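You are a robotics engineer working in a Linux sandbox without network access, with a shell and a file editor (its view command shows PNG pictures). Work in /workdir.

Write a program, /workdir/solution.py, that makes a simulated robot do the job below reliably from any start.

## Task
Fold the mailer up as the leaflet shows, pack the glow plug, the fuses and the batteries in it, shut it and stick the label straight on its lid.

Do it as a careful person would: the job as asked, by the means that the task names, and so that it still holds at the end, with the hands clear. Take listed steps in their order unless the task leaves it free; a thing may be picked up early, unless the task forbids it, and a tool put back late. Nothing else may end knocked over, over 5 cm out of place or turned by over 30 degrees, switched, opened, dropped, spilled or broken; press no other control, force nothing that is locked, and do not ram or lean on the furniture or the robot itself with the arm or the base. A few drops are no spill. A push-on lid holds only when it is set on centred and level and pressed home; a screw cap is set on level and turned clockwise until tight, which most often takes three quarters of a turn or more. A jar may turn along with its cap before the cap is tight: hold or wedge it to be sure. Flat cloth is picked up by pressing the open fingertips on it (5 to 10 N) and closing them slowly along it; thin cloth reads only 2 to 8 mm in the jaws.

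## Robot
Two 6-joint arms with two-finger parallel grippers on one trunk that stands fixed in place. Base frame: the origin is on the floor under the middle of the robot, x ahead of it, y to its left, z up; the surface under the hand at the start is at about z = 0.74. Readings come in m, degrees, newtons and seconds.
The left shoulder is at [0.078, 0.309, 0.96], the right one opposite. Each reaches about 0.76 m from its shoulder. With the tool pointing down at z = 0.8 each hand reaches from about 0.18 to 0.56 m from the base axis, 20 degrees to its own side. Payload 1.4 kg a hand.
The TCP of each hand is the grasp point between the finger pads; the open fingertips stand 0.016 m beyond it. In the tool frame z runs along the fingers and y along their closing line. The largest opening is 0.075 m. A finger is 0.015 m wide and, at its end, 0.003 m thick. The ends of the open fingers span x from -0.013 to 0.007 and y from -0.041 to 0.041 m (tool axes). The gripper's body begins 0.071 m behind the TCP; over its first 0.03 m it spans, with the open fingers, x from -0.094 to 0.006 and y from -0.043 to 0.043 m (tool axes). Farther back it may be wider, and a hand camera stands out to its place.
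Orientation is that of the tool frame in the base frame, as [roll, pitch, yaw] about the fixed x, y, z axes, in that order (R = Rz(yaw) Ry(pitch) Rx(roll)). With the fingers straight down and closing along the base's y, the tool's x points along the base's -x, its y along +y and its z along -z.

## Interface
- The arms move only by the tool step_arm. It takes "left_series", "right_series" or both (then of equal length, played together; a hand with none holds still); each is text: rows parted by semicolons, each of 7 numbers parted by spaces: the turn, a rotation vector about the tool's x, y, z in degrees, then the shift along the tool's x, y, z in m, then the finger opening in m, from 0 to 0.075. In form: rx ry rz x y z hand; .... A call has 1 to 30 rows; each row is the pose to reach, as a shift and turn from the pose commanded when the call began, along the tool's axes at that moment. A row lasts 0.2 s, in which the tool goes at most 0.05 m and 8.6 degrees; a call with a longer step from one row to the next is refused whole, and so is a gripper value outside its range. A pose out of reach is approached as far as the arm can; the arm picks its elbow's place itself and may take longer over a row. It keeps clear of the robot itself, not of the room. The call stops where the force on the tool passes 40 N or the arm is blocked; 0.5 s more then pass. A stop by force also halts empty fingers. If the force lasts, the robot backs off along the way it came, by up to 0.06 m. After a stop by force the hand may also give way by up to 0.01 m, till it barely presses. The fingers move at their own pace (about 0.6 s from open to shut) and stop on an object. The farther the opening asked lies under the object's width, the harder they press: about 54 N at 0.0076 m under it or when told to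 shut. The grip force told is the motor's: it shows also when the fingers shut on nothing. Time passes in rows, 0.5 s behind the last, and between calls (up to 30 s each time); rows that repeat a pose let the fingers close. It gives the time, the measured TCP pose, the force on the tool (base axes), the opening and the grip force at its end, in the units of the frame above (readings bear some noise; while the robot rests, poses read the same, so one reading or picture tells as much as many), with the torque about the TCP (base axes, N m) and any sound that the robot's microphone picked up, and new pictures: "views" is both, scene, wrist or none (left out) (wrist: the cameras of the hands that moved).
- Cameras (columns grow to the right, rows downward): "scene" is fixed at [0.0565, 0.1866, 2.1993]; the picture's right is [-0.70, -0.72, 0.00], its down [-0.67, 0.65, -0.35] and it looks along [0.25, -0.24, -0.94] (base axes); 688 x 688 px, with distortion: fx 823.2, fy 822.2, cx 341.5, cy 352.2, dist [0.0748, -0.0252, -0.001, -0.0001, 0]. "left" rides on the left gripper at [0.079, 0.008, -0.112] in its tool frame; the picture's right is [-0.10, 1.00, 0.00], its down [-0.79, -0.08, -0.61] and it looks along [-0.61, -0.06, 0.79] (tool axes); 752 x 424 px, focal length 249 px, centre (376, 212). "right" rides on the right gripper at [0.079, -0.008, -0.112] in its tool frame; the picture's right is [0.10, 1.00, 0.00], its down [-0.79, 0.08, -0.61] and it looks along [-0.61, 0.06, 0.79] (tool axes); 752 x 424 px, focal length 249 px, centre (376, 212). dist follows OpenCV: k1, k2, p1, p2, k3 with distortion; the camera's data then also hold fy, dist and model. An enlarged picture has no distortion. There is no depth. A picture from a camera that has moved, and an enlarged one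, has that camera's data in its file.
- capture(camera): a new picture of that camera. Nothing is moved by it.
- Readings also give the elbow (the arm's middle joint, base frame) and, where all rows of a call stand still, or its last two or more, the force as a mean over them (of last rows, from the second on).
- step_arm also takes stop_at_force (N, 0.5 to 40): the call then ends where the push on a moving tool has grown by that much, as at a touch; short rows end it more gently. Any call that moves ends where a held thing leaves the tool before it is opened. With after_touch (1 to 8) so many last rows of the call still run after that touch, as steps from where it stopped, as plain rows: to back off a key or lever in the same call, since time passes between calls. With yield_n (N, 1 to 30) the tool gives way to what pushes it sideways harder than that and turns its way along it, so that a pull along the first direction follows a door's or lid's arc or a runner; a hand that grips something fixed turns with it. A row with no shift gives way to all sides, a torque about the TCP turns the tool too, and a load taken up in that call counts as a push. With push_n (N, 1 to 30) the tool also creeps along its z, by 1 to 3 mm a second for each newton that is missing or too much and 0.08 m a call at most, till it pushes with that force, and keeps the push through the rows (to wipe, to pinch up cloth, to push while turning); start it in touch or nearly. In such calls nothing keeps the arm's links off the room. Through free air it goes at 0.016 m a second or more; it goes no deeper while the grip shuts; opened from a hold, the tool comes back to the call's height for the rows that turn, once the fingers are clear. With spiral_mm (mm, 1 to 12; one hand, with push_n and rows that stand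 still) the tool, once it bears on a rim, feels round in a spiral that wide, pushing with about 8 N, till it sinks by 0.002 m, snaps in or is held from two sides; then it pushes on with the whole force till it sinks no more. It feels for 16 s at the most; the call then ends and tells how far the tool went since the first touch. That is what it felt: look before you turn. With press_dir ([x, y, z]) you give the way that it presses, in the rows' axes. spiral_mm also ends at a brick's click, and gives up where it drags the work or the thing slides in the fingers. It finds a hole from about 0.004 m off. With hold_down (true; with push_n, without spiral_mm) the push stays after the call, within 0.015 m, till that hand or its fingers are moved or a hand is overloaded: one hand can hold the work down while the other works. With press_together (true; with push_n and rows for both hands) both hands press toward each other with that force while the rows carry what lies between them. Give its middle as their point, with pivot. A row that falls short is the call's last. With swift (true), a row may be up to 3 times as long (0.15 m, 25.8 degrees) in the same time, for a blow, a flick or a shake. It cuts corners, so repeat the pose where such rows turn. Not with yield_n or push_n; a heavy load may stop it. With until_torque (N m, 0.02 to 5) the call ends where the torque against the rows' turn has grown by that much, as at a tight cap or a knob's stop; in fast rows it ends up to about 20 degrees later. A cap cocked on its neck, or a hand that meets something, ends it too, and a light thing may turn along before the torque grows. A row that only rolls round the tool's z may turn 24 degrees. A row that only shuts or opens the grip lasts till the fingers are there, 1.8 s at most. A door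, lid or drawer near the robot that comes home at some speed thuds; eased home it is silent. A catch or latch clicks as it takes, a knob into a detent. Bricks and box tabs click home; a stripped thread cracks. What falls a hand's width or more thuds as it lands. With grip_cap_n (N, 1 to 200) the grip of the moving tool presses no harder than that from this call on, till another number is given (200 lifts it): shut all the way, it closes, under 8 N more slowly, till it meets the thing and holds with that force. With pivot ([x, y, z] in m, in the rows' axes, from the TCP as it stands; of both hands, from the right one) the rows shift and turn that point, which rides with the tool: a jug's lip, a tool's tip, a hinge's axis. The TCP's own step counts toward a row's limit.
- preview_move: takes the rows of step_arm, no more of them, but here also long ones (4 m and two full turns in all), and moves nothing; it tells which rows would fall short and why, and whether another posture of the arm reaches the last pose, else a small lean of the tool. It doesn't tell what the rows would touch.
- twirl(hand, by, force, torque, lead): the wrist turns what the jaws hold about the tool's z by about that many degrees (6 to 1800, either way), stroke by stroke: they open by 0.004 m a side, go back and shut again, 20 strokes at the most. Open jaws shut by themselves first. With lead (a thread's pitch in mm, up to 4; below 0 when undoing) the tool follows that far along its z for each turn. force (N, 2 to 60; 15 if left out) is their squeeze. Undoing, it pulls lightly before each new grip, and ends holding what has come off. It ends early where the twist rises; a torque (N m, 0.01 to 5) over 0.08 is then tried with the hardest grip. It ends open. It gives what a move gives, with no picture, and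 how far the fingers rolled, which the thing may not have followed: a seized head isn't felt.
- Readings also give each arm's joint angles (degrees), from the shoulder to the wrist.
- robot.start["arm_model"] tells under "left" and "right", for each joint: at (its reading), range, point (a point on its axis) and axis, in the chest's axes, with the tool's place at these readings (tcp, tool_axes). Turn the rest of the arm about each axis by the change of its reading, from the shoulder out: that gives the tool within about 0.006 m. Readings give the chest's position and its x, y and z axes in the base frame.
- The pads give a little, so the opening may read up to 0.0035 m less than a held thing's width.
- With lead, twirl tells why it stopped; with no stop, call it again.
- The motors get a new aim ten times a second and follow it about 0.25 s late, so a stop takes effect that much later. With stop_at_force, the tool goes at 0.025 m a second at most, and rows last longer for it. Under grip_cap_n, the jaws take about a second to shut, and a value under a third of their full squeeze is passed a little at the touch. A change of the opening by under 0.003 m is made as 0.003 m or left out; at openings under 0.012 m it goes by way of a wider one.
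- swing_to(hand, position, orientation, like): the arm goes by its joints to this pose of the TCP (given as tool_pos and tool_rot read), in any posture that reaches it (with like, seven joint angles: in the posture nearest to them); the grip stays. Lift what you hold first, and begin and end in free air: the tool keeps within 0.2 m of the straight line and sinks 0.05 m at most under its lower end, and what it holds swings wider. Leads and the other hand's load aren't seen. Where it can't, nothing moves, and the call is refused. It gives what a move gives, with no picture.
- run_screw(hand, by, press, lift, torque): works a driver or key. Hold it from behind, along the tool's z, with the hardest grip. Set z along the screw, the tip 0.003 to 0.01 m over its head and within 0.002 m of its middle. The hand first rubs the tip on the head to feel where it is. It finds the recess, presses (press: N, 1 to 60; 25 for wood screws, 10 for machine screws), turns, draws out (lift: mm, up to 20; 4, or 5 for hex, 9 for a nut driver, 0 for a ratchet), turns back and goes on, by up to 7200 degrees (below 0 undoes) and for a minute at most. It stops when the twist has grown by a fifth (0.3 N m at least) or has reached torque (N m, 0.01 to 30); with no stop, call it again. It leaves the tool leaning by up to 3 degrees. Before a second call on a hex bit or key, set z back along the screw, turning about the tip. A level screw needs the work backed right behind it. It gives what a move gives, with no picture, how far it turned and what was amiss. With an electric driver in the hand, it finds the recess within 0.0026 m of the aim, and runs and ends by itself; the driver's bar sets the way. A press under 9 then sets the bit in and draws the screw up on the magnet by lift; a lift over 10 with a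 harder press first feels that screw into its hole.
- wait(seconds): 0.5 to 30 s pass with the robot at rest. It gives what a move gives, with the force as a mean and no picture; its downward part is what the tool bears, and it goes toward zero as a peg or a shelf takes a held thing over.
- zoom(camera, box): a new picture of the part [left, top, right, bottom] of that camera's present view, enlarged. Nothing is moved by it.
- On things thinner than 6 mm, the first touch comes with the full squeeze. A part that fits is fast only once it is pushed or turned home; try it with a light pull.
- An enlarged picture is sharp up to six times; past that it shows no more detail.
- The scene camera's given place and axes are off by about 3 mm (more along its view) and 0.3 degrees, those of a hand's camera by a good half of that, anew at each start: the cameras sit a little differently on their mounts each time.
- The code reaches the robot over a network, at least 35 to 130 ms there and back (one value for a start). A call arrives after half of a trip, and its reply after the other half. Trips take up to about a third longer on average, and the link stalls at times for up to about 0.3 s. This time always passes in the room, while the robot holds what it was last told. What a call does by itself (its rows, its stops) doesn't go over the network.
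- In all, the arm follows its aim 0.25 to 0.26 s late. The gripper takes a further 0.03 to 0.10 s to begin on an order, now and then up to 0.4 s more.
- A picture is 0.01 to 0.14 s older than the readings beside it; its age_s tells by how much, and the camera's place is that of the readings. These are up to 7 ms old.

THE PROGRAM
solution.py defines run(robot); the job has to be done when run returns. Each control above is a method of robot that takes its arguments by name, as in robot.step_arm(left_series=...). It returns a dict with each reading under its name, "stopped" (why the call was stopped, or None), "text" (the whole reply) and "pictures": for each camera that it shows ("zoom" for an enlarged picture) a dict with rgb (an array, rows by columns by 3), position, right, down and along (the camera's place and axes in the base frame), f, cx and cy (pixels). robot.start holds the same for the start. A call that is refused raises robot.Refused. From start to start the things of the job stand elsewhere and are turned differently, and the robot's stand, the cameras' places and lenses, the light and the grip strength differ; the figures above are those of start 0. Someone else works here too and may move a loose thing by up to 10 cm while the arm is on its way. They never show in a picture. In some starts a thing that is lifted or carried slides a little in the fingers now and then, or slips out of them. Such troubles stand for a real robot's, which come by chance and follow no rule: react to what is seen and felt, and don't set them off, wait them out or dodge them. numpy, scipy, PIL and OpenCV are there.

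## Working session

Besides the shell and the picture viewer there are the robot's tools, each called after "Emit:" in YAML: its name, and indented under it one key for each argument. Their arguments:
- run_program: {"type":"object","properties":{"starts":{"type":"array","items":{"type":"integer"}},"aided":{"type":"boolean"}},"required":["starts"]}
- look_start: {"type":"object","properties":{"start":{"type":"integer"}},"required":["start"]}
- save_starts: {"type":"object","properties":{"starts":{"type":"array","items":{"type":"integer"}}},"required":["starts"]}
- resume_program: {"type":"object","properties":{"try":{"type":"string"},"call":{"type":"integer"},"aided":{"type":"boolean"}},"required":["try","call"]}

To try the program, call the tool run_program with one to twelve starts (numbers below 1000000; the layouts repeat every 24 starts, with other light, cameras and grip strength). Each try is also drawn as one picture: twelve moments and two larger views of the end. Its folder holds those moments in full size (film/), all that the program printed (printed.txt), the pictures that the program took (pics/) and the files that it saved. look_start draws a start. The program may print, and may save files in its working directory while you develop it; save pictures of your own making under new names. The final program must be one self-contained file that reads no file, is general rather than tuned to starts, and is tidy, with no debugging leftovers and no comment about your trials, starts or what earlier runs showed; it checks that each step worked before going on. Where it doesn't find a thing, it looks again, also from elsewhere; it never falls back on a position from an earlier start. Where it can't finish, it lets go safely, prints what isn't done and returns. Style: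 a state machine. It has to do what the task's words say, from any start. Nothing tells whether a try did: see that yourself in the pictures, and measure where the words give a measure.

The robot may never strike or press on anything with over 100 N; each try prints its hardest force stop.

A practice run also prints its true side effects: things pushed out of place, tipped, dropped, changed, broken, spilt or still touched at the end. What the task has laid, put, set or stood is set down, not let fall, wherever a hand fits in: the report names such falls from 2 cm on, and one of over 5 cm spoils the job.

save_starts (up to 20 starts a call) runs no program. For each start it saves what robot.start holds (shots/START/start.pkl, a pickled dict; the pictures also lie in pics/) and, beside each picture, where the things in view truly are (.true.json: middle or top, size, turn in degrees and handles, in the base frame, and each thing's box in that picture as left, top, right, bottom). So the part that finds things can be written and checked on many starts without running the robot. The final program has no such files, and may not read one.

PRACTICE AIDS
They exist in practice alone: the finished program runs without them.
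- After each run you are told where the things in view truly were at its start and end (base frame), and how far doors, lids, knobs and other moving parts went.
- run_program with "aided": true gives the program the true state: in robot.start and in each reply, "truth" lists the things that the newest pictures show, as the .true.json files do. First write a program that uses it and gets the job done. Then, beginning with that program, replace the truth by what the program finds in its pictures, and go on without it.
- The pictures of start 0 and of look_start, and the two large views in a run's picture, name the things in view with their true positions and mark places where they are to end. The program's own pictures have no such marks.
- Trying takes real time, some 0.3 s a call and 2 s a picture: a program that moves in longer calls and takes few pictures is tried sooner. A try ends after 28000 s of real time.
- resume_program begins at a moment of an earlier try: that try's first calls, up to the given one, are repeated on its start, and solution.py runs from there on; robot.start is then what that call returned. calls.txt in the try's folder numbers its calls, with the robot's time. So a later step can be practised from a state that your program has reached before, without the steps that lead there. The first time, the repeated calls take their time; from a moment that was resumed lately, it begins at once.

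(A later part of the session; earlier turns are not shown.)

```bash
cd /workdir; tail -90 runs/138_start214/log.txt | cut -c1-260
```

```text
551.4   see30 lr ok 647/77 d-0,-0,0 fr=71(66)
555.8 hold r [37.5  0.   6.4] aim [35.  -2.   6.5] F [ 4.  -1.9 19.9] | fr=66 ba=56 RF=85 RB=87 LB=83 @421,47,-88 t0
558.4 touch left front ear [0.6 0.2 1.5] F [-0.3 -4.9  3.1]
560.4    stroke 56/60 off 4 push 1.8 out 0.0 l [-115.4  -48.2   32.5] aim [-116.3  -42.9   33.6] F [-3.3 -4.8 -0.3] | fr=92 ba=56 RF=85 RB=87 LF=40 LB=83 @421,47,-88 t0
561.8    stroke 88/100 off 5 push 2.3 out 0.8 l [-94.5 -37.9  34.2] aim [-90.1 -32.5  36.5] F [-2.4  3.6 -1. ] | fr=88 ba=56 RF=85 RB=87 LF=88 LB=83 @421,47,-88 t0
563.1    stroke 92/125 off 3 push 3.2 out 1.9 l [-93.2 -36.   35.1] aim [-79.  -33.6  36.2] F [-6.6  3.6  2. ] | fr=88 ba=56 RF=85 RB=87 LF=105 LB=83 @421,47,-88 t0
564.3    stroke 179/150 off 5 push 5.2 out 2.5 l [-54.3 -50.7  34. ] aim [-68.3 -38.4  34.8] F [ 0.3  3.7 -0.6] | fr=66 ba=56 RF=85 RB=87 LF=171 LB=83 @421,47,-88 t0
567.9    dwell l [-52.9 -51.5  34.4] aim [-68.3 -38.4  34.8] F [ 1.1  3.  -0.8] | fr=66 ba=56 RF=85 RB=87 LF=172 LB=83 @421,47,-88 t0
574.6   see31 lr ok 784/79 d0,0,0 fr=71(66)
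582.2   see32 lr ok 981/49 d0,0,0 fr=65() fl=37() LB=85(83)
582.2 -- fold_ears | fr=65 RF=85(85) LF=99(99) @421,38,-90 @421,48,-88 t0 c376
589.5   see33 lr ok 885/82 d0,-0,0
593.8 hold l [-36.2  -8.7   7.1] aim [-35.   -2.    6.5] F [-6.4 -4.4 22. ] | fr=66 ba=56 RF=85 LF=99 LB=83 @421,47,-88 t0
596.3 touch right outer [-1.   0.9  0.5] F [ 9.3 -3.3  3. ]
598.9    stroke 15/17 off 9 push 2.5 out 0.0 r [155.2   2.9  66.8] aim [157.5   0.9  76.7] F [-0.8 -0.2 -1.9] w 44.5 | fr=66 ba=56 RF=85 RB=86 Rto=7 LF=99 LB=83 @422,47,-88 t0
605.1   see34 lr ok 845/76 d0,-0,-0 Rto=9(7) Rin=-4(-2)
613.0   see35 lr ok 966/51 d0,-0,-0 Rin=-5(-2)
613.0 -- roll_sides | Rto=8(7) Rin=-5(-2) @422,37,-90 @422,47,-88 t0 c396
621.0   see36 lr ok 795/102 d-0,-0,-0
625.5 hold r [37.   0.5  6.6] aim [35.  -2.   6.5] F [ 6.7 -1.6 18.8] | fr=66 ba=56 RF=85 RB=86 Rto=7 LF=99 @422,47,-88 t0
628.1 touch left outer [ 0.9 -4.8  0.1] F [-8.4 -4.7  3.9]
630.6    stroke 20/17 off 13 push 2.5 out 0.0 l [-144.2   -3.9   71.4] aim [-157.6   -4.8   76.3] F [ 1.   0.8 -1.9] w 44.5 | fr=66 ba=56 RF=84 RB=86 LF=99 LB=83 Lto=9 @423,48,-88 t0
637.0   see37 lr ok 860/84 d2,1,0 Lou=-1(0) Lto=11(9) Lin=-3(-2)
645.1   see38 lr ok 956/51 d-0,-1,-0 fl=39()
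645.1 -- roll_sides | Lto=9(9) Lin=-4(-2) @424,38,-90 @423,48,-88 t0 c416
652.5   see39 lr ok 946/90 d0,0,-0
657.0 hold l [-37.8  -9.    6. ] aim [-35.   -2.    6.5] F [-6.7 -3.3 18.9] | fr=66 ba=56 RF=84 Rto=7 LF=99 LB=83 Lto=9 @423,48,-88 t0
659.6 touch right outer [16.9  3.  -0.9] F [7.2 0.1 8.4]
659.6 TROUBLE roll_sides Trouble('the fingers did not get behind the right inner') 
659.6 -- roll_sides > recover | @424,38,-90 @423,48,-88 t0 c424
670.5   see40 lr ok 939/51 d-1,1,0 fl=40() Lin=-5(-2)
670.5   spot glow plug scene None
670.5   spot fuses scene None
670.5   spot batteries scene (array([569.4, 332.6,   8.2]), 45)
670.5   spot glow plug left (array([511.6, 454.9,   8.2]), 75)
670.5   spot fuses left (array([411.1, 492.2,   6.9]), 15)
670.5 -- recover | @423,39,-90 @423,48,-88 t0 c435
687.7   see41 lr ok 929/104 d1,-0,0 fl=38()
694.3 hold l [-36.8  -9.8   6.7] aim [-35.   -2.    6.5] F [-5.5 -2.8 19.9] | fr=66 ba=56 RF=84 Rto=7 LF=99 LB=83 Lto=9 @423,48,-88 t0
696.9 touch right outer [14.   2.  -1.3] F [ 3.6 -2.   5.4]
699.4    stroke 72/70 off 7 push 1.7 out 0.0 r [104.5   6.3 113.7] aim [107.8  -0.  114.6] F [ 1.3 -4.9 -0.1] | fr=66 ba=56 RF=84 RB=86 LF=99 LB=83 Lto=9 @423,48,-88 t0
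703.0    dwell r [104.1   5.4 112.9] aim [107.8  -0.  114.6] F [ 1.2 -3.5 -0.1] | fr=66 ba=56 RF=84 RB=86 LF=99 LB=83 Lto=9 @423,48,-88 t0
709.1   see42 lr ok 935/75 d0,-0,-0 fl=40() Rou=-0() Rto=10()
717.1   see43 lr ok 964/50 d-0,-0,0 Rin=-5(-1) Lin=-5(-2)
717.1 -- roll_sides | @424,39,-90 @424,47,-88 t0 c455
723.6   see44 lr ok 948/105 d1,0,-0 fl=38()
728.1 hold l [-36.2  -9.2   6.7] aim [-35.   -2.    6.5] F [-7.4 -4.1 23.5] | fr=66 ba=56 RF=84 Rto=7 LF=99 LB=83 Lto=9 @424,47,-88 t0
730.6 touch right outer [18.3  3.3 -1.1] F [ 7.8 -2.2  8.5]
730.6 TROUBLE roll_sides Trouble('the fingers did not get behind the right inner') 
730.6 -- roll_sides > recover | @425,39,-90 @424,47,-88 t0 c462
741.4   see45 lr ok 965/46 d-0,-0,0 fl=40() Rin=-5(-1) Lin=-6(-2)
741.4   spot glow plug scene None
741.4   spot fuses scene None
741.4   spot batteries scene (array([569.5, 332.6,   8.2]), 45)
741.4   spot glow plug left (array([511.8, 455.7,   8.4]), 76)
741.4   spot fuses left (array([410.7, 492.8,   6.9]), 15)
741.4 -- recover | @425,39,-89 @424,47,-88 t0 c473
756.3   see46 lr ok 946/99 d1,-0,-0 fl=37()
762.9 hold l [-35.   -9.    6.5] aim [-35.   -2.    6.5] F [-5.7 -2.9 18.5] | fr=66 ba=56 RF=84 Rto=7 LF=99 LB=83 Lto=9 @424,47,-88 t0
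765.4 touch right outer [18.  4. -1.] F [ 8.1 -1.9  8.9]
765.4 TROUBLE roll_sides Trouble('the fingers did not get behind the right inner') 
765.4 -- roll_sides > recover | fl=37 @425,39,-89 @424,47,-88 t0 c481
776.3   see47 lr ok 949/48 d-1,0,0 Rin=-4(-1) Lin=-6(-2)
776.3   spot glow plug scene None
776.3   spot fuses scene None
776.3   spot batteries scene (array([569.5, 332.6,   8.2]), 45)
776.3   spot glow plug left (array([511.1, 456.6,   8.2]), 75)
776.3   spot fuses left (array([410.2, 493.4,   6.7]), 15)
776.3 -- recover | @424,39,-89 @424,47,-88 t0 c492
792.6   see48 lr ok 953/98 d1,-0,-0 li=0(-0) fl=35()
799.7 hold l [-35.9  -8.9   6.8] aim [-35.   -2.    6.5] F [-3.5 -4.4 20.7] | fr=66 ba=56 RF=84 Rto=7 LF=99 LB=83 Lto=9 @425,46,-88 t0
802.2 touch right outer [16.6  3.1 -1.3] F [ 8.  -0.6 10.1]
802.2 TROUBLE roll_sides Trouble('the fingers did not get behind the right inner') 
802.2 -- roll_sides > recover | fl=35 @425,39,-89 @425,46,-88 t0 c499
813.0   see49 lr ok 946/54 d-0,-0,0 li=-2() fl=39() RB=87() Lin=-6(-2)
813.0   spot glow plug scene None
813.0   spot fuses scene None
813.0   spot batteries scene (array([569.5, 332.6,   8.2]), 45)
813.0   spot glow plug left (array([510.1, 456.7,   8. ]), 75)
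813.0   spot fuses left (array([409.4, 493.4,   6.7]), 15)
813.0 -- recover | fl=39 @425,39,-89 @425,46,-88 t0 c510
813.0 PRINT Stopped: bending the right outer to 70 degrees: it does not succeed
831.3 PRINT Not done: rolling the side walls in
831.3 PRINT Not done: packing the goods
831.3 PRINT Not done: folding the wings of the lid
831.3 PRINT Not done: folding the tuck flap
831.3 PRINT Not done: shutting the lid
831.3 PRINT Not done: peeling the label off
831.3 PRINT Not done: laying the label on the lid
831.3 PRINT Not done: sticking the label down straight
```

```bash
cd /workdir; sed -n 1,232p src/38_moves.py
```

```text
# ---------------------------------------------------------------- where fingers meet the card

CARD = 2 * HALF
WALL = 61       # the height of a double wall
LID = 60.5      # the height of the shut lid
ELASTIC = 16    # a crease bent by less than this springs back all the way
WALLS = ('front', 'back')
SIDES = {1: 'right', -1: 'left'}
KEPT = 0.55     # the share of a deep bend that stays
MIDDLE = pose([0, 40, 0])       # the flat mailer turns in the least room about this point
LIFTED = 10     # from this angle on, fingers get under a panel's edge
UPRIGHT = 64    # an ear that stays at this angle is folded


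def on_edge(panel, angles, x, R, overlap):
    """Shut fingers that bear on a panel's free edge from outside and reach past it by the overlap."""
    F, away = panel_frames(angles)[panel], AWAY[panel]
    edge = away * (OUTLINE[panel] @ away[:2]).max() + abs(np.cross(away, UP)) * x
    along, normal = F[:3, :3] @ away, F[:3, 2]
    inward = -R[:, 1] * np.sign(R[:, 1] @ away)
    face = unit(np.cross(np.cross(away, UP), inward))
    face = unit(face * -np.sign(face @ R[:, 2]) + 0.17 * inward)
    tip = apply(F, edge - UP * HALF) - overlap * (face if face @ normal > 0 else along)
    return pose(tip - 3 * inward, R)


def on_face(panel, angles, spot, R):
    """Shut fingers that bear on a panel's outer face, with their tips behind a spot on it."""
    F = panel_frames(angles)[panel]
    points = SHUT_FINGERS @ R.T @ F[:3, :3] + [*spot, 0]
    depth = points[outside(OUTLINE[panel], points) < 0, 2].max() + HALF
    return pose(apply(F, [*spot, -depth]), R)


class Bend:
    """The way of a hand that bends a crease.

    place(angles) gives the hand's pose. panel is the one that it pushes: across, and inward to its crease.
    give tells how far other creases yield meanwhile.
    """

    def __init__(self, angles, crease, panel, place, push, inward=0.0, give=None):
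        self.rest, self.crease, self.panel, self.place = dict(angles), crease, panel, place
        self.push, self.inward, self.give = push, inward, give or {}
        self.start = angles[crease]
        self.shift, self.outward, self.easing = np.zeros(3), 0.0, (45, 75)
        self.marks = (60, 100, 125)     # the angles at which the hand checks that it keeps its way

    def load(self, angle):
        return np.clip((angle - self.start) / ELASTIC, 0, 1)

    def angles(self, angle):
        given = {name: self.rest[name] + give * self.load(angle) for name, give in self.give.items()}
        return {**self.rest, **given, self.crease: angle}

    def pose(self, angle):
        return shifted(self.place(self.angles(angle)), self.shift)

    def opening(self, angle):
        return 0

    def directions(self, angle):
        """Along the pushed panel, away from its crease, and across it."""
        F = panel_frames(self.angles(angle))[self.panel]
        return F[:3, :3] @ AWAY[self.panel], F[:3, 2]

    def aside(self, angle):
        """The level direction in which the fingers come off the card."""
        upright_crease = self.panel.endswith(('ear', 'wing'))
        return heading(bearing(-self.directions(angle)[1])) if upright_crease else AWAY[self.panel]

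    def force(self, angle):
        along, across = self.directions(angle)
        return across * self.push * self.load(angle) + along * (self.outward - np.interp(angle, self.easing, [self.inward, 0]))

    def left_at(self, angle):
        """The angle that the crease keeps after it was bent to this one."""
        return max(self.start, KEPT * angle - np.interp(angle, [20, 130], [8, 0]))

    def outcome(self, angle):
        """The angles that all creases concerned keep."""
        given = {name: self.rest[name] + max(0, give - ELASTIC) for name, give in self.give.items()}
        return {**given, self.crease: self.left_at(angle)}


def room_under(panel, angles, R):
    """How far fingers can reach past a panel's edge before they meet the table."""
    return max(0, on_edge(panel, angles, 0, R, 0)[2, 3] - standing(R, 0, 0)[2, 3])


def edge_bend(angles, crease, panel, x, R, overlap, push, inward, give=None):
    """A bend by a free edge, with as much of the overlap as there is room for."""
    overlap = min(overlap, room_under(panel, angles, R) / -R[2, 2])
    return Bend(angles, crease, panel, lambda bent: on_edge(panel, bent, x, R, overlap), push, inward, give)


class Prise(Bend):
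    """Lifts a flat panel with one hand: one finger bears on the card behind the crease, and the other grips the edge."""

    def __init__(self, angles, panel, x, camera):
        super().__init__(angles, panel, panel, None, 0)
        away = AWAY[panel]
        edge = away * (OUTLINE[panel] @ away[:2]).max() + [x, 0, HALF]
        self.first, self.width = pose(edge + away * (5 - OPEN / 2), attitude(camera, (bearing(away), 2.2))), OPEN

    def pose(self, angle):
        away = AWAY[self.panel]
        pivot = self.first[:3, 3] - away * (self.width / 2 + 1.5) + UP * HALF
        R = turn(np.cross(away, UP) * (angle - self.start) / 1.1)
        return pose(pivot - R @ pivot, R) @ self.first

    def opening(self, angle):
        return OPEN


class Lift(Bend):
    """Lifts a flat side: the pad of an open finger bears on its edge from outside, and rises."""

    def __init__(self, angles, side):
        super().__init__(angles, side + ' outer', side + ' inner', None, 2.5, 9.5, {side + ' top': 30, side + ' inner': 16})
        self.easing, self.sign = (2, 25), AWAY[self.panel][0]
        T = self.pose(self.start)
        self.shift = UP * (standing(T[:3, :3], 0, 0, 0, self.opening(self.start)) - T)[2, 3]      # it starts on the table

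    def pose(self, angle):
        T = on_edge(self.panel, self.angles(angle), 0, leaning(off_the_lid(self.rest), 7, self.sign), 0)
        return shifted(T, self.shift - T[:3, 1] * np.sign(T[0, 1]) * self.sign * (3 + self.opening(angle) / 2))

    def opening(self, angle):
        return 44


def leaning(forward, outward, sign):
    """With the lid away from the robot: a hand that leans back from the lid, and out to the side of that sign."""
    return attitude(-90, (-90, forward), (90 - 90 * sign, outward))


def off_the_lid(angles):
    """How far a hand over a side has to lean back to keep clear of the lid."""
    return np.interp(angles['back'], [58, 90], [0, 27])


def ear_bend(angles, ear):
    sign = AWAY[ear][0]

    def place(bent):
        angle = bent[ear]
        if 'front' in ear:
            R = leaning(np.interp(angle, [0, 150], [5, 25]), np.interp(angle, [0, 150], [20, 10]), sign)
            return on_face(ear, bent, (sign * 122, -84), R)
        R = leaning(np.interp(angle, [15, 85, 150], [0, 38, 45]), np.interp(angle, [70, 150], [45, 12]), sign)
        return on_face(ear, bent, (sign * 119, 80), R)

    return Bend(angles, ear, ear, place, 1.8, 0.8)


def wing_bend(angles, wing):
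    """The fingers lie across the wing's edge at first, and press with their tips in the end. The lid gives way to both."""
    sign, stages = AWAY[wing][0], [0, 30, 60, 90, 125, 155]

    def place(bent):
        angle = bent[wing]
        bent['lid'] += np.interp(angle, [80, 110, 150], [4, 0, -13]) * min(1, (angle - angles[wing]) / ELASTIC)
        R = leaning(np.interp(angle, stages, [6, 30, 46, 46, 46, 48]), np.interp(angle, stages, [50, 44, 28, 28, 45, 50]), sign)
        return on_face(wing, bent, (sign * np.interp(angle, [60, 110], [109, 118]), 173), R)

    bend = Bend(angles, wing, wing, place, 1.4, 0.8)
    bend.marks = (45, 75, 100, 125)
    return bend


def on_base(sign):
    return standing(leaning(32, 12, sign), sign * 35, -2, CARD)


def over_wall(sign):
    """Fingertips on the base, from a hand that reaches over a double wall."""
    return standing(leaning(27, 15, sign), sign * 28, -6, CARD)


def on_wall(sign):
    return standing(leaning(28, 35, sign), sign * 89, -12, WALL)


def on_front(angles, camera, x, lean):
    """Fingers astride the front wall."""
    R = attitude(camera, (camera, lean), (-90, np.clip(90 - angles['front'], 0, 24)))
    return pose(apply(panel_frames(angles)['front'], [x * cos(camera), -88, 0]), R)


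def on_corner(angles, sign, lean, opening, panel):
    """Fingers astride the flap's crease, with the front one on the flap or the back one on the lid."""
    R = attitude(90 - 90 * sign, (90 - 90 * sign, 27), (-90, lean))
    way = 1 if panel == 'flap' else -1
    spot = apply(panel_frames(angles)[panel], (sign * -18, 227.3 + 30 * way, -HALF))
    return pose(spot + R[:, 1] * np.sign(R[1, 1]) * way * opening / 2 - R[:, 2] * 3, R)


def on_flap(angles, sign):
    """Fingers that take the flap by its faces."""
    R = attitude(90 - 90 * sign, (90 - 90 * sign, 20), (-90, angles['back'] + angles['lid'] + angles['flap'] - 90))
    return pose(apply(panel_frames(angles)['flap'], (sign * 25, 236, 0)), R)


def between(stages, step=12):
    """Rows of numbers that lead from each stage to the next, without the first."""
    stages = np.array(stages, float)
    return [a + t * (b - a) for a, b in zip(stages, stages[1:])
            for t in np.linspace(0, 1, int(abs(b - a).max() / step) + 2)[1:]]


def ear_spots(angles, sign, reach=35):
    """Spots on the slanting top edges of the front and the back ear at one side, this far from their creases."""
    frames, side = panel_frames(angles), SIDES[sign]
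    x, y = sign * (90 + reach), np.interp(reach, [28, 52.5], [111, 97])
    return np.array([apply(frames[side + ' front ear'], (x, -y, 0)), apply(frames[side + ' back ear'], (x, y, 0))])


def on_ears(angles, sign, reach=35):
    """Open fingers that lie across these spots: their pose and opening."""
    front, back = ear_spots(angles, sign, reach)
    R = attitude(90 + 90 * sign, (90 - 90 * sign, 50))
    return pose((front + back) / 2 + R @ [14, 0, 8], R), back[1] - front[1] - 9


def double_wall(sign):
    """The angles of a side that is rolled in."""
    parts = {' outer': 90, ' top': 88, ' inner': 92, ' front ear': 90, ' back ear': 90}
    return {SIDES[sign] + part: angle for part, angle in parts.items()}
```

```bash
cd /workdir; grep -h -B0 "touch .* outer" runs/13[08]_start*/log.txt 2>/dev/null | cut -c1-100 | head -5; for d in runs/138_start*; do echo == $d; grep -E "touch (left|right) outer|stroke [0-9]+/17|stroke [0-9]+/70 " $d/log.txt | sed -E 's/(fr|ba|R[BF]|L[BF]|[RL]wi|fl|li)=-?[0-9]+ ?//g; s/ aim \[[^]]*\]//; s/@.*//; s/  +/ /g' | cut -c1-130; done | head -150
```

```text
656.3 touch right outer [ 1.  -5.2  1.3] F [ 9.8 -4.3  4.5]
--
689.1 touch left outer [-0.9 -5.7 -1.6] F [-9.2 -3.6  2.9]
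--
720.0 touch right outer [-0.5  1.6  0.5] F [ 2.5 -2.6  2.4]
== runs/138_start204
656.3 touch right outer [ 1. -5.2 1.3] F [ 9.8 -4.3 4.5]
658.9 stroke 21/17 off 14 push 2.5 out 0.0 r [144.3 -2.8 74.3] F [ 0.8 0.4 -2.3] w 44.2 | Rto=10 
689.1 touch left outer [-0.9 -5.7 -1.6] F [-9.2 -3.6 2.9]
691.7 stroke 19/17 off 13 push 2.5 out 0.0 l [-147. -7.6 68.9] F [-0.7 0. -1.2] w 44.5 | Lto=9 
720.0 touch right outer [-0.5 1.6 0.5] F [ 2.5 -2.6 2.4]
722.5 stroke 72/70 off 1 push 1.7 out 0.0 r [102.2 -0.6 111.1] F [ 1.9 -4.1 0.3] | Rou=72 Rto=24 Rin=7 
765.8 touch right outer [-4. -1.2 1.2] F [ 1.4 -2.2 2.5]
806.4 touch left outer [ 4.1 -3.9 -0. ] F [-2.1 1.6 -1. ]
808.9 stroke 73/70 off 4 push 1.7 out 0.0 l [-93.9 -3.4 107.8] F [-1.2 -3. -0.6] | Rou=90 Rto=80 Rin=99 Lto=26 Lin=8 
846.3 touch left outer [ 3.8 -2.6 1.5] F [-1.2 2.7 -0.8]
== runs/138_start205
756.8 touch right outer [ 0.7 -4. -1.2] F [10.1 -4.4 2.3]
759.3 stroke 23/17 off 10 push 2.5 out 0.0 r [144.3 -4. 76.1] F [ 2.7 -4.5 0.3] w 44.3 | Rto=8 
785.3 touch left outer [-0.1 -4.5 2.1] F [-9.6 1.7 4.7]
787.8 stroke 21/17 off 15 push 2.5 out 0.0 l [-142.6 -8. 74.7] F [-0.6 -1.6 -1.4] w 43.5 | Lto=11 
814.4 touch right outer [-3.5 -1.7 1. ] F [ 1.4 -3. 0.5]
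816.9 stroke 72/70 off 2 push 1.7 out 0.0 r [102.1 -1.1 114. ] F [ 3.8 -4.1 0.3] | Rou=71 Rto=23 Rin=8 
864.9 touch right outer [-2.3 -1.7 0.7] F [ 2.2 -2.4 1.2]
905.9 touch left outer [-2.7 -0.4 2.2] F [-4.8 -0.1 1.7]
908.5 stroke 72/70 off 3 push 1.7 out 0.0 l [-97.4 -2.9 110.3] F [-1.9 2.9 0.4] | Rou=90 Rto=84 Rin=95 Lto=28 Lin=8 
945.5 touch left outer [ 4.5 -2.6 0.7] F [-2. 1.9 -2.1]
== runs/138_start206
513.9 touch right outer [ 3.5 -7.4 -0.8] F [11.2 -5. 4.9]
516.5 stroke 21/17 off 15 push 2.5 out 0.0 r [145.7 -3.7 71.4] F [ 1.1 -0.6 -1.7] w 44.1 | Rto=9 
543.9 touch left outer [-6.7 -6. -0.3] F [-10.5 -5.4 4.7]
546.4 stroke 19/17 off 13 push 2.5 out 0.0 l [-152.1 -5.9 71. ] F [-0.6 -0.3 -1.6] w 44.3 | Lto=4 
574.4 touch left outer [-1.4 -4.9 -0.8] F [-9.7 -5.4 3.8]
577.0 stroke 15/17 off 4 push 2.5 out 0.0 l [-155.8 -4.8 70.1] F [-3.1 -0.8 -1.5] w 43.8 | Lou=12 Lto=43 Lin=15 
605.5 touch right outer [-1.9 -0.6 -0.3] F [ 1.3 -2.5 1.6]
608.1 stroke 71/70 off 2 push 1.7 out 0.0 r [103.6 -1.8 110.7] F [ 1.8 -4.3 -0.4] | Rou=71 Rto=24 Rin=8 
661.6 touch right outer [-3.3 -1.7 -0.4] F [ 1.5 -2.7 2.1]
708.4 touch left outer [ 1.4 -2.8 0.8] F [-2.9 1.1 -0.2]
711.0 stroke 71/70 off 5 push 1.7 out 0.0 l [-94.9 -4.9 97.4] F [-1.7 -2.8 1.4] | Rou=90 Rto=80 Rin=99 Lou=70 Lto=40 Lin=8 
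748.4 touch left outer [ 3.2 -4.1 0.7] F [-2. 2.6 -1.6]
== runs/138_start207
633.7 touch right outer [-3. -5.5 -0.1] F [10.9 -4.1 3.3]
636.4 stroke 17/17 off 4 push 2.5 out 0.0 r [152.5 -5.6 73.4] F [ 5.4 -5.1 0.2] w 44.6 | Rou=13 Rto=40 Rin=15 
664.5 touch left outer [ 2.7 -3. 3.2] F [-8.5 3.2 3.8]
667.1 stroke 21/17 off 15 push 2.5 out 0.0 l [-139.9 -5.7 74.5] F [-0.6 -0.8 -2.2] w 44.3 | Lto=12 
697.1 touch right outer [ 0.1 -2.2 0.7] F [ 2.3 -3.7 1.9]
699.7 stroke 72/70 off 2 push 1.7 out 0.0 r [100.1 -1.7 106.6] F [ 4.1 -4.1 0.3] | Rou=69 Rto=31 Rin=9 
750.7 touch right outer [-2.9 -1.8 1.8] F [ 1.5 -2.8 2.2]
826.7 touch left outer [-4.1 -0.2 1.8] F [-5.2 1.3 2.1]
829.3 stroke 72/70 off 2 push 1.7 out 0.0 l [-95.2 -1.4 108.3] F [-2.3 3.8 -0.7] | Rou=90 Rto=80 Rin=99 Lto=32 Lin=8 
868.2 touch left outer [ 5.9 -2.7 -1.7] F [-3.8 1.8 -0.6]
== runs/138_start208
441.5 touch right outer [-1.9 -4.2 0.3] F [10.2 -6.6 2.8]
444.0 stroke 19/17 off 19 push 2.5 out 0.0 r [139.7 -7.1 67.5] F [ 1.9 -4.7 -1.1] w 43.9 | Rto=10 
470.2 touch left outer [ 0.1 -3.7 0.1] F [-7.5 2.9 6.7]
472.7 stroke 19/17 off 12 push 2.5 out 0.0 l [-146.8 -2. 72.2] F [-1.2 -0.1 -1.9] w 44.3 | 
499.7 touch left outer [ 0.9 -5. 0.5] F [-8.3 -0.4 5.5]
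502.2 stroke 15/17 off 3 push 2.5 out 0.0 l [-156.1 -4.8 73.9] F [-1.9 0.4 -1.4] w 43.9 | Lou=14 Lto=38 Lin=15 
551.8 touch right outer [-3.6 -2.5 1. ] F [ 2.4 -3.5 0.9]
554.3 stroke 73/70 off 2 push 1.7 out 0.0 r [ 99.7 -0.3 110.5] F [ 3.4 -4.2 0.2] | Rou=71 Rto=26 Rin=8 
604.6 touch right outer [-3. -2. 1.3] F [ 2.7 -2.3 2.1]
657.5 touch left outer [-1.1 -1.4 2.6] F [-3.1 2.2 2.7]
660.0 stroke 72/70 off 2 push 1.7 out 0.0 l [-93.6 -1.4 99.5] F [-1.9 2.1 0.8] | Rou=90 Rto=81 Rin=99 Lto=37 Lin=8 
696.9 touch left outer [ 5.3 -3.1 -1.5] F [-3.2 1.2 -2.1]
== runs/138_start209
598.0 touch right outer [-0.1 -5.8 -0.4] F [ 9.7 -5.8 2.8]
600.5 stroke 20/17 off 14 push 2.5 out 0.0 r [144. -4.6 70.7] F [ 0.4 0.8 -2.1] w 44.3 | Rto=10 
629.0 touch left outer [ 2.1 -4.1 -2.1] F [-8.5 -2.2 4.5]
631.5 stroke 20/17 off 12 push 2.5 out 0.0 l [-144.6 -5.7 70.3] F [-0.4 -0.2 -2.8] w 43.6 | Lto=6 
683.8 touch left outer [ 2.9 -4.7 -1.3] F [-9.7 1.7 1.4]
686.4 stroke 16/17 off 5 push 2.5 out 0.0 l [-150.3 -5.3 68.3] F [-2.4 -0.3 -1.5] w 44.6 | Lou=12 Lto=44 Lin=14 
714.5 touch right outer [-3.5 -1.2 0.2] F [ 2.5 -3.3 2.1]
717.1 stroke 72/70 off 2 push 1.7 out 0.0 r [101.9 -1.3 111.9] F [ 2.7 -5. -0.3] | Rou=70 Rto=27 Rin=8 
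770.6 touch right outer [-3.6 -1.4 1.9] F [ 2.2 -3. 2.2]
818.9 touch left outer [ 1.1 -4.7 1.2] F [-4.2 1.3 1.3]
821.4 stroke 71/70 off 3 push 1.7 out 0.0 l [-93.2 -3.1 98.2] F [-1. -0.5 -1.5] | Rou=90 Rto=80 Rin=99 Lou=68 Lto=46 Lin=9 
858.2 touch left outer [ 3.4 -2.9 1.5] F [-1.9 1.9 -0.9]
== runs/138_start210
849.2 touch right outer [ 0.6 -3.8 -0.5] F [10.5 -4.8 3.8]
851.8 stroke 16/17 off 5 push 2.5 out 0.0 r [158.8 -3.2 69.4] F [ 2.1 -0.7 -1.6] w 43.7 | Rou=9 Rto=43 Rin=15 
878.7 touch left outer [ 0.8 -4.8 0.6] F [-10.5 -4.9 4.2]
881.2 stroke 20/17 off 12 push 2.5 out 0.0 l [-145. -3.4 73.7] F [-0. -0.9 -1.9] w 44.5 | Lto=8 
908.5 touch right outer [-0.4 2. 4. ] F [3.3 3.7 0.1]
911.0 stroke 70/70 off 2 push 1.7 out 0.0 r [ 98.2 -0.7 102.2] F [ 2.5 -4.6 -0.4] | Rou=57 Rto=54 Rin=10 
962.4 touch right outer [-3.1 -3.3 0.7] F [ 0.8 -0.3 1.3]
1007.6 touch left outer [-11.4 -8.5 0. ] F [-10.3 -6.2 13.8]
1010.2 stroke 71/70 off 3 push 1.7 out 0.0 l [-99.1 -3.3 111.3] F [-3.6 -4.2 0.2] | Rou=90 Rto=80 Rin=99 Lto=28 Lin=8 
1050.6 touch left outer [ 3.7 -3.8 0.8] F [-1.1 -0.2 2.2]
== runs/138_start211
626.1 touch right outer [-1. -5.4 -0.7] F [ 9.2 -4.8 2. ]
628.6 stroke 22/17 off 14 push 2.5 out 0.0 r [141.2 -2.3 72.7] F [-0.1 -0.4 -2. ] w 44.5 | Rto=9 
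655.7 touch left outer [ 1. -4.4 -1.8] F [-8.6 -5.1 3.4]
658.2 stroke 20/17 off 13 push 2.5 out 0.0 l [-144.6 -6.4 69.7] F [-0. -0.1 -1.5] w 44.3 | Rto=9 Lto=7 
687.4 touch right outer [-3.6 0.7 -0.4] F [ 0.8 -4.1 1.6]
690.0 stroke 71/70 off 2 push 1.7 out 0.0 r [103. -0.9 112.1] F [ 1.9 -5. -1.1] | Rou=70 Rto=23 Rin=8 
739.6 touch right outer [-4.8 -0.5 2.5] F [ 1.3 -3.2 1.6]
785.1 touch left outer [ 2.9 -6. 0.2] F [-4.3 1.1 0.6]
787.7 stroke 71/70 off 9 push 1.7 out 0.0 l [-99.2 -7.3 106.4] F [-2.5 -2.5 0.6] | Rou=90 Rto=81 Rin=98 Lou=74 Lto=22 Lin=8 
822.0 touch left outer [ 3.6 -2.9 0.6] F [-1.5 2.8 -0.7]
== runs/138_start212
863.8 touch right outer [ 0.9 -7. 1.7] F [11.5 -3.3 4.5]
866.3 stroke 20/17 off 13 push 2.5 out 0.0 r [146.4 -4.2 73.7] F [ 0.5 0.2 -1.9] w 44.5 | 
894.5 touch right outer [ 1.8 -7.2 0.2] F [10.1 -5.2 3.4]
896.9 stroke 14/17 off 4 push 2.5 out 0.0 r [156.9 -6.9 71.6] F [ 2.6 0.4 -0.2] w 44.7 | Rou=11 Rto=44 Rin=15 
923.8 touch left outer [ 1.9 -5.5 -1.6] F [-8.9 -6.1 4.1]
926.2 stroke 20/17 off 15 push 2.5 out 0.0 l [-142.2 -6.7 68.5] F [ 0.3 -0.1 -1.8] w 43.7 | Lto=9 
952.0 touch right outer [-0.1 -2. 0.4] F [ 2.8 -3.2 2.3]
954.5 stroke 70/70 off 4 push 1.7 out 0.0 r [ 96.8 -3.8 100.1] F [ 2.1 -5. 0.8] | Rou=65 Rto=48 Rin=8 
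997.1 touch right outer [-2.9 -2.9 -0.3] F [ 1.3 -2.2 3.3]
1036.3 touch left outer [ 1.3 -4.5 0.4] F [-4.3 2.2 0.5]
1038.9 stroke 72/70 off 2 push 1.7 out 0.0 l [-96.5 -1.8 106.9] F [-0.7 -3.4 0.1] | Rou=90 Rto=81 Rin=99 Lto=33 Lin=9 
1075.2 touch left outer [ 4. -2.8 1.6] F [-2. 2.5 -1.5]
== runs/138_start213
554.0 touch right outer [ 4. -5.6 -0.8] F [11. -4.3 4.3]
556.7 stroke 20/17 off 13 push 2.5 out 0.0 r [149.3 -6.3 71.2] F [ 0.6 -0.2 -2.3] w 44.3 | Rto=11 
585.7 touch left outer [-2.6 -4.8 0.4] F [-9.4 -3.3 4.3]
588.3 stroke 19/17 off 13 push 2.5 out 0.0 l [-149. -5. 71.1] F [ 0.9 0.5 -1.5] w 44.3 | Lto=10 
616.3 touch right outer [-2.6 -2.4 -1.3] F [ 2.2 -2.5 1.6]
618.8 stroke 72/70 off 1 push 1.7 out 0.0 r [101.2 -1.1 111.2] F [ 2.4 -4.9 0.4] | Rou=72 Rto=26 Rin=8 
673.4 touch right outer [-4.1 -0.8 1.6] F [ 0.8 -2.1 2.1]
725.1 touch left outer [-13.6 -6.7 2. ] F [-8.9 -3. 7.6]
757.1 touch left outer [-13.2 -8.4 1.5] F [-9.1 -2.7 8.4]
790.1 touch left outer [-13. -7.1 1.9] F [-8.7 -1.8 8.6]
792.8 stroke 71/70 off 4 push 1.7 out 0.0 l [-97.9 -2.7 110.1] F [-1.8 -3.5 0.6] | Rou=90 Rto=80 Rin=99 Lto=28 Lin=8 
832.5 touch left outer [ 2.7 -2.3 1.8] F [-0.9 1.7 -1. ]
== runs/138_start214
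596.3 touch right outer [-1. 0.9 0.5] F [ 9.3 -3.3 3. ]
598.9 stroke 15/17 off 9 push 2.5 out 0.0 r [155.2 2.9 66.8] F [-0.8 -0.2 -1.9] w 44.5 | Rto=7 
628.1 touch left outer [ 0.9 -4.8 0.1] F [-8.4 -4.7 3.9]
630.6 stroke 20/17 off 13 push 2.5 out 0.0 l [-144.2 -3.9 71.4] F [ 1. 0.8 -1.9] w 44.5 | Lto=9 
659.6 touch right outer [16.9 3. -0.9] F [7.2 0.1 8.4]
696.9 touch right outer [14. 2. -1.3] F [ 3.6 -2. 5.4]
699.4 stroke 72/70 off 7 push 1.7 out 0.0 r [104.5 6.3 113.7] F [ 1.3 -4.9 -0.1] | Lto=9 
730.6 touch right outer [18.3 3.3 -1.1] F [ 7.8 -2.2 8.5]
765.4 touch right outer [18. 4. -1.] F [ 8.1 -1.9 8.9]
802.2 touch right outer [16.6 3.1 -1.3] F [ 8. -0.6 10.1]
== runs/138_start215
592.4 touch right outer [-0.4 -4.1 -0.2] F [ 9.7 -3.3 2.7]
594.9 stroke 20/17 off 13 push 2.5 out 0.0 r [145.1 -5.9 71.4] F [-0.1 0. -2.4] w 43.6 | Rto=11 
622.2 touch left outer [ 1.9 -5.9 -0.6] F [-9.5 -4. 5.2]
624.8 stroke 20/17 off 12 push 2.5 out 0.0 l [-144.5 -6.3 71.3] F [ 0.5 0.5 -1.8] w 43.9 | Lto=9 
653.4 touch right outer [ 3.6 -2.3 -0.3] F [ 1.3 -2. 1.1]
656.0 stroke 71/70 off 3 push 1.7 out 0.0 r [102. -2.4 110.2] F [ 1.8 -3.7 0.6] | Rou=68 Rto=28 Rin=8 
711.7 touch right outer [-4.3 -0.6 1.6] F [ 1.1 -2.9 2.2]
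751.6 touch left outer [-11.8 -8. 1.2] F [-9.6 -3.1 9. ]
754.2 stroke 72/70 off 5 push 1.7 out 0.0 l [-97.2 -4.4 112.9] F [-1.9 -3.1 0.1] | Rou=90 Rto=80 Rin=99 Lto=33 Lin=8 
792.2 touch left outer [ 3.1 -4.8 0.1] F [-1. 0.1 1.9]
```

```bash
cd /workdir; for d in runs/138_start*; do echo == $d; grep -E "label plan|spot label right|astride|'taken'|'shut'|peeled|on lid" $d/log.txt | sed -E 's/array//g; s/np.float64//g; s/  +/ /g' | cut -c1-130 | head -12; done | head -130; sed -n 232,345p src/38_moves.py
```

```text
== runs/138_start204
1380.7 label plan ((25.69613405928989), (180, 20, 56))
1406.3 label plan ((27.09224645610582), (180, 20, 56))
1422.0 spot label right (([ 471.6, -472.8, 82. ]), -71)
1424.9 spot label right (([ 471.8, -471.8, 81.3]), -71)
1427.6 ('astride', ([ -0.8, -18.4, 3.9]), 53.8, (([ 461., -472., 815.]), -72.0, 0))
1431.0 ('taken', ([ 0.4, -24.7, 6.3]), 14.3, (([ 462., -472., 821.]), -72.0, 0))
1432.7 ('shut', ([ 0.1, -25.8, 5.3]), 0.3, (([ 463., -472., 823.]), -72.0, 0))
1436.5 peeled 0.3 ('peeled', ([ 0.4, -69. , 98.2]), 0.3, (([ 416., -490., 896.]), -72.0, 40))
1488.5 on lid left (([ 4.3, -2.8, 61.2]), (-0.634615142778578))
== runs/138_start205
1388.5 label plan ((25.833670779757647), (180, 20, 56))
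1410.7 label plan ((26.89098041736385), (180, 20, 56))
1423.6 spot label right (([ 490.9, -265.8, 73.1]), -58)
1426.2 spot label right (([ 490.7, -263.9, 72.4]), -58)
1428.8 ('astride', ([ -1. , -18.3, 4.3]), 53.6, (([ 493., -258., 815.]), -57.0, 0))
1432.2 ('taken', ([ -0.5, -25.1, 6.1]), 14.1, (([ 494., -258., 820.]), -57.0, 0))
1433.8 ('shut', ([ 0.6, -26.4, 5.3]), 0.2, (([ 494., -259., 823.]), -57.0, 0))
1437.6 peeled 0.2 ('peeled', ([ 2.1, -69.6, 99.1]), 0.2, (([ 452., -287., 896.]), -57.0, 39))
1486.7 on lid left (([ 7.2, -3.2, 59.3]), (0.5556659425917189))
== runs/138_start206
1187.3 label plan ((26.190918187006808), (0, 20, 56))
1204.6 spot label right (([ 617.8, -182.3, 79.9]), -65)
1207.3 spot label right (([ 618.8, -182.3, 79.8]), -65)
1211.8 ('astride', ([ -0.2, -18.2, 2.6]), 53.8, (([ 607., -183., 815.]), -66.0, 0))
1215.2 ('taken', ([ 0.5, -26.1, 6.3]), 14.1, (([ 607., -183., 818.]), -66.0, 0))
1216.9 ('shut', ([ 0.8, -24.1, 9.4]), 0.2, (([ 609., -181., 823.]), -66.0, 2))
1220.7 peeled 0.2 ('peeled', ([ 1.2, -68.8, 102.1]), 0.2, (([ 564., -204., 896.]), -66.0, 39))
1271.9 on lid left (([ 4.2, -1.6, 61.4]), (-1.8060550463415823))
== runs/138_start207
1294.8 label plan ((25.155562011324562), (0, 0, 56))
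1312.1 spot label right (([ 462.4, -260.1, 82.9]), -99)
1315.0 spot label right (([ 461.2, -256.2, 82.1]), -92)
1321.6 ('astride', ([ 0.3, -19.1, 1.9]), 54.0, (([ 454., -271., 815.]), -93.0, 0))
1325.1 ('taken', ([ 0.1, -26.6, 4.7]), 14.3, (([ 454., -271., 819.]), -93.0, 0))
1326.7 ('shut', ([ -0.2, -25.9, 6.2]), 0.3, (([ 456., -271., 823.]), -93.0, 0))
1330.6 peeled 0.3 ('peeled', ([ -1.9, -68.3, 105.9]), 0.3, (([ 409., -265., 901.]), -93.0, 38))
1384.3 on lid left (([ 6.9, 5.6, 61.8]), (-0.9506258248716347))
== runs/138_start208
1086.0 label plan ((24.522413675195907), (0, 20, 56))
1103.0 spot label right (([ 469.4, -260.2, 81. ]), -75)
1105.6 spot label right (([ 470.3, -257. , 79.5]), -74)
1110.2 ('astride', ([ -1.2, -18.7, 2.3]), 53.8, (([ 459., -262., 815.]), -77.0, 0))
1113.6 ('taken', ([ 0.3, -26.5, 3.7]), 13.899999999999999, (([ 459., -262., 818.]), -77.0, 0))
1115.3 ('shut', ([ 0.8, -24.7, 7.1]), 0.4, (([ 460., -261., 823.]), -76.0, 1))
1119.3 peeled 0.4 ('peeled', ([ 1.9, -69.3, 105.2]), 0.4, (([ 412., -275., 901.]), -76.0, 40))
1169.9 on lid left (([ 5.4, -1.7, 61.5]), (-1.3849269508567803))
== runs/138_start209
1274.4 label plan ((25.46016604736512), (180, 20, 56))
1304.5 label plan ((27.092246456105862), (180, 20, 56))
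1318.8 spot label right (([ 592.1, -289.7, 81.4]), -58)
1321.4 spot label right (([ 591.5, -289.1, 80.8]), -58)
1328.5 ('astride', ([ 2.7, -16.5, 6.2]), 54.0, (([ 590., -283., 815.]), -59.0, 0))
1331.9 ('taken', ([ 1.7, -29.1, -0.8]), 14.0, (([ 590., -283., 817.]), -59.0, 0))
1333.6 ('shut', ([ 2. , -27.3, 4.9]), 0.4, (([ 591., -282., 823.]), -59.0, 0))
1337.4 peeled 0.4 ('peeled', ([ 1. , -71.2, 95.9]), 0.4, (([ 548., -310., 893.]), -60.0, 40))
1386.4 on lid left (([-3. , 1. , 60.6]), (-1.265898227437022))
== runs/138_start210
1481.1 label plan ((26.89110425356867), (0, 20, 56))
1497.5 spot label right (([ 465. , -413.3, 81.3]), -105)
1501.1 spot label right (([ 464.3, -413.4, 80.3]), -104)
1507.5 ('astride', ([ 0.3, -18.4, 3.5]), 54.0, (([ 478., -397., 815.]), -104.0, 0))
1510.9 ('taken', ([ -0.1, -25.8, 4.6]), 13.700000000000001, (([ 478., -397., 818.]), -104.0, 3))
1526.0 label plan ((25.55591200583668), (180, 20, 56))
1556.9 label plan ((26.120450040992463), (180, 20, 56))
1570.2 spot label right None
1577.2 spot label right None
1580.3 spot label right None
1583.6 spot label right None
1587.6 spot label right None
== runs/138_start211
1236.8 label plan ((26.45874143162316), (0, 20, 56))
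1252.4 spot label right (([ 600.9, -265.1, 75.7]), -121)
1255.1 spot label right (([ 601.2, -267.7, 75.5]), -121)
1257.7 ('astride', ([ 1.6, -18.6, 3.1]), 54.0, (([ 596., -271., 815.]), -122.0, 0))
1261.0 ('taken', ([ -0.6, -26.4, 4.7]), 14.1, (([ 596., -271., 818.]), -122.0, 4))
1262.7 ('shut', ([ -0.9, -25.4, 7.4]), 0.4, (([ 597., -272., 823.]), -122.0, 0))
1266.5 peeled 0.4 ('peeled', ([ -1.2, -69.3, 102.5]), 0.4, (([ 554., -245., 898.]), -122.0, 39))
1316.5 on lid left (([-1.6, 0.6, 61.1]), (1.3024567055616407))
== runs/138_start212
1481.1 label plan ((22.179639447608523), (180, 0, 56))
1510.7 label plan ((28.713633069312017), (180, 0, 56))
1526.5 spot label right (([ 438.3, -514.8, 83.3]), -53)
1529.1 spot label right (([ 437.1, -515. , 83.6]), -53)
1536.1 ('astride', ([ -1.6, -18.4, 2.1]), 53.6, (([ 425., -518., 815.]), -54.0, 0))
1539.7 ('taken', ([ 3.8, -25.9, 8.6]), 13.5, (([ 426., -517., 822.]), -54.0, 0))
1541.4 ('shut', ([ 4.2, -28.1, 5.9]), 0.3, (([ 427., -516., 823.]), -54.0, 0))
1545.2 peeled 0.3 ('peeled', ([ 1.2, -69.2, 99.4]), 0.3, (([ 388., -546., 897.]), -55.0, 39))
1596.2 on lid left (([-8.4, 0.7, 60.7]), (-1.557001240740989))
== runs/138_start213
1262.1 label plan ((26.891104253568685), (0, 20, 56))
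1279.0 spot label right (([ 661.3, -156.7, 79.8]), -101)
1281.8 spot label right None
1286.4 ('astride', ([ 0.6, -18.1, 4.4]), 54.199999999999996, (([ 654., -166., 815.]), -102.0, 0))
1289.9 ('taken', ([ -1.9, -26.8, 2.8]), 13.899999999999999, (([ 654., -166., 817.]), -102.0, 1))
1291.6 ('shut', ([ -2. , -25.5, 8.4]), 0.1, (([ 655., -166., 824.]), -101.0, 0))
1295.4 peeled 0.1 ('peeled', ([ -4.2, -68.3, 103.4]), 0.1, (([ 608., -153., 899.]), -101.0, 39))
1348.6 on lid left (([ 4.6, 1.1, 60.9]), (0.22726203285631866))
== runs/138_start214
== runs/138_start215
1214.5 label plan ((26.949990536921348), (180, 20, 56))
1231.9 spot label right (([ 607.7, -333.2, 83.6]), -101)
1234.4 spot label right (([ 605.9, -333.1, 83.3]), -101)
1239.0 ('astride', ([ -1.6, -19. , 2.8]), 53.6, (([ 613., -315., 815.]), -99.0, 0))
1242.3 ('taken', ([ 2.1, -25.2, 5.3]), 14.4, (([ 613., -315., 819.]), -99.0, 0))
1244.0 ('shut', ([ 1.9, -24.3, 7. ]), 0.4, (([ 615., -315., 823.]), -99.0, 2))
1247.9 peeled 0.4 ('peeled', ([ 1.6, -70. , 101. ]), 0.4, (([ 564., -307., 898.]), -99.0, 39))
1301.5 on lid left (([-0.9, -2. , 61.7]), (0.36578343002324204))


class Roll(Bend):
    """Raises a side wall and rolls its inner wall down: first with one finger, then between the two.

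    Its angle is the outer wall's up to 90, and goes on with the turn of the inner wall.
    """

    def __init__(self, angles, side):
        super().__init__(angles, side + ' outer', side + ' inner', None, 1.7, 1.0)
        self.top, self.sign = side + ' top', AWAY[self.panel][0]
        turned = angles[self.top] + angles[self.panel]
        self.begun = 105 + turned if turned > 65 else 0      # the angle to which an earlier roll has left it

    def angles(self, angle):
        turned = max(self.rest[self.top] + self.rest[self.panel] + 15 * self.load(angle), angle - 90)
        top = min(turned * 0.72, 105)
        return {**self.rest, self.crease: min(angle, 90), self.top: top, self.panel: turned - top}

    def grasp(self, angle):
        """The hand's pose and opening."""
        if angle < self.begun:
            T, opening = self.grasp(self.begun)
            frames = [panel_frames(self.angles(stage))[self.crease] for stage in (angle, self.begun)]
            return frames[0] @ inv(frames[1]) @ T, opening
        lean = np.interp(angle, [90, 180, 240], [30, 13, -7])
        R = leaning(31, lean, self.sign)
        outward = R[:, 1] * np.sign(R[0, 1]) * self.sign
        upper = on_edge(self.panel, self.angles(angle), 0, R, np.interp(angle, [220, 250], [36, 10]))
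        upper = shifted(upper, -outward * np.interp(angle, [150, 225], [0, 3]))
        wall = 93.2 + HALF + np.interp(angle, [135, 190, 245], [30, 16, 4])
        opening = 72 if angle < 135 else np.clip((wall - self.sign * upper[0, 3]) / cos(lean), 14, 72)
        return shifted(upper, outward * opening / 2), opening

    def pose(self, angle):
        return self.grasp(angle)[0]

    def opening(self, angle):
        return self.grasp(angle)[1]

    def force(self, angle):
        along, across = self.directions(angle)
        wall = -AWAY[self.panel] * np.interp(angle, [200, 270], [0, 2])
        push = np.interp(angle, [60, 120, 160, 220, 240], [self.push, 3, 5.5, 5.5, 1]) * self.load(angle)
        return across * push + along * np.interp(angle, [45, 90, 220, 240], [-1, 0, 0, 2]) + wall

    def outcome(self, angle):
        return double_wall(self.sign)


def has_handle(angles):
    """Whether the mailer can be taken by its front wall."""
    return angles['front'] > 45 > angles['lid']


def flat_spots(angles):
    """Where fingertips can bear on the mailer to drag it."""
    if angles['lid'] > 45:
        return [(0, 0, LID)]
    spots = [('base', 0, 0), ('base', 0, -35), ('lid', 0, 168), ('lid', 0, 205), ('flap', 0, 248), ('back', 0, 85)]
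    for sign, side in SIDES.items():
        spots += [(panel, sign * x, y) for panel, x, y in (
            ('base', 60, 0), (side + ' inner', 188, 0), (side + ' outer', 122, 0), ('front', 45, -84),
            (side + ' front ear', 112, -84), (side + ' back ear', 112, 84), (side + ' wing', 100, 180))]
    frames = panel_frames(angles)
    return [(x, y, CARD) for panel, x, y in spots if apply(frames[panel], (x, y, 0))[2] < 9]


# ---------------------------------------------------------------- the order of the folds

class Move:
    """A bend up to a goal, by the right hand (sign 1) or the left one (-1), and where the other hand holds the mailer.

    keys are poses that the hands pass, each with its hand's sign.
    """

    def __init__(self, sign, bend, goal, held=None, holding='press'):
        self.sign, self.bend, self.goal, self.held, self.holding = sign, bend, goal, held, holding
        self.name = 'bending the %s to %d degrees' % (bend.crease, goal)
        poses = [bend.pose(angle) for angle in np.linspace(bend.start, goal, 4)]
        self.beside = shifted(poses[0], bend.aside(bend.start) * (9 if isinstance(bend, Lift) else 12))
        self.above = shifted(self.beside, -poses[0][:3, 2] * 55)
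        outermost = shifted(self.beside, bend.aside(bend.start) * bend.opening(bend.start) / 2)
        self.keys = [(sign, T) for T in poses + [outermost, raised(self.above, 85)]]
        self.keys += [] if held is None else [(-sign, held), (-sign, raised(held, 85))]


def raised(T, height):
    return shifted(T, UP * max(0, height - T[2, 3]))


def wall_move(angles, side, enough):
    """The next move that stands the back wall up, and the front wall to this angle, with the lid to the left (side 1) or the right (-1)."""
    x, camera = -35 * side, 90 + 90 * side
    if any(angles[name] > 40 for name in PANELS if name.endswith('ear')):
        return None
    if angles['back'] < 30 and angles['flap'] < LIFTED:
        return Move(-side, Prise(angles, 'flap', x, camera), 42)
    if angles['front'] < LIFTED:
        return Move(-side, Prise(angles, 'front', x, camera), 42)
    if angles['back'] < 60 and angles['front'] < 45:
        bend = edge_bend(angles, 'back', 'flap', 1.5 * x, attitude(camera, (90, 35)), 22, 1.3, 0.7, {'lid': 12, 'flap': 4})
        return Move(-side, bend, 131, standing(attitude(camera, (-90, 50)), 0, -35, CARD))
    if angles['front'] < enough:
        lean, y = (35, 35) if angles['back'] < 30 else (10, 13)
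        bend = edge_bend(angles, 'front', 'front', x, attitude(camera, (-90, 45)), 16, 5.5, 2)
        bend.marks = (60, 85, 97, 108, 118, 128)
        return Move(side, bend, 139, standing(attitude(camera, (90, lean)), x, y, CARD))
    return None


def rolled(angles, sign):
    """Whether a side is a double wall. Only then does its outer wall stay upright."""
    outer, top, inner = (angles[SIDES[sign] + part] for part in (' outer', ' top', ' inner'))
```

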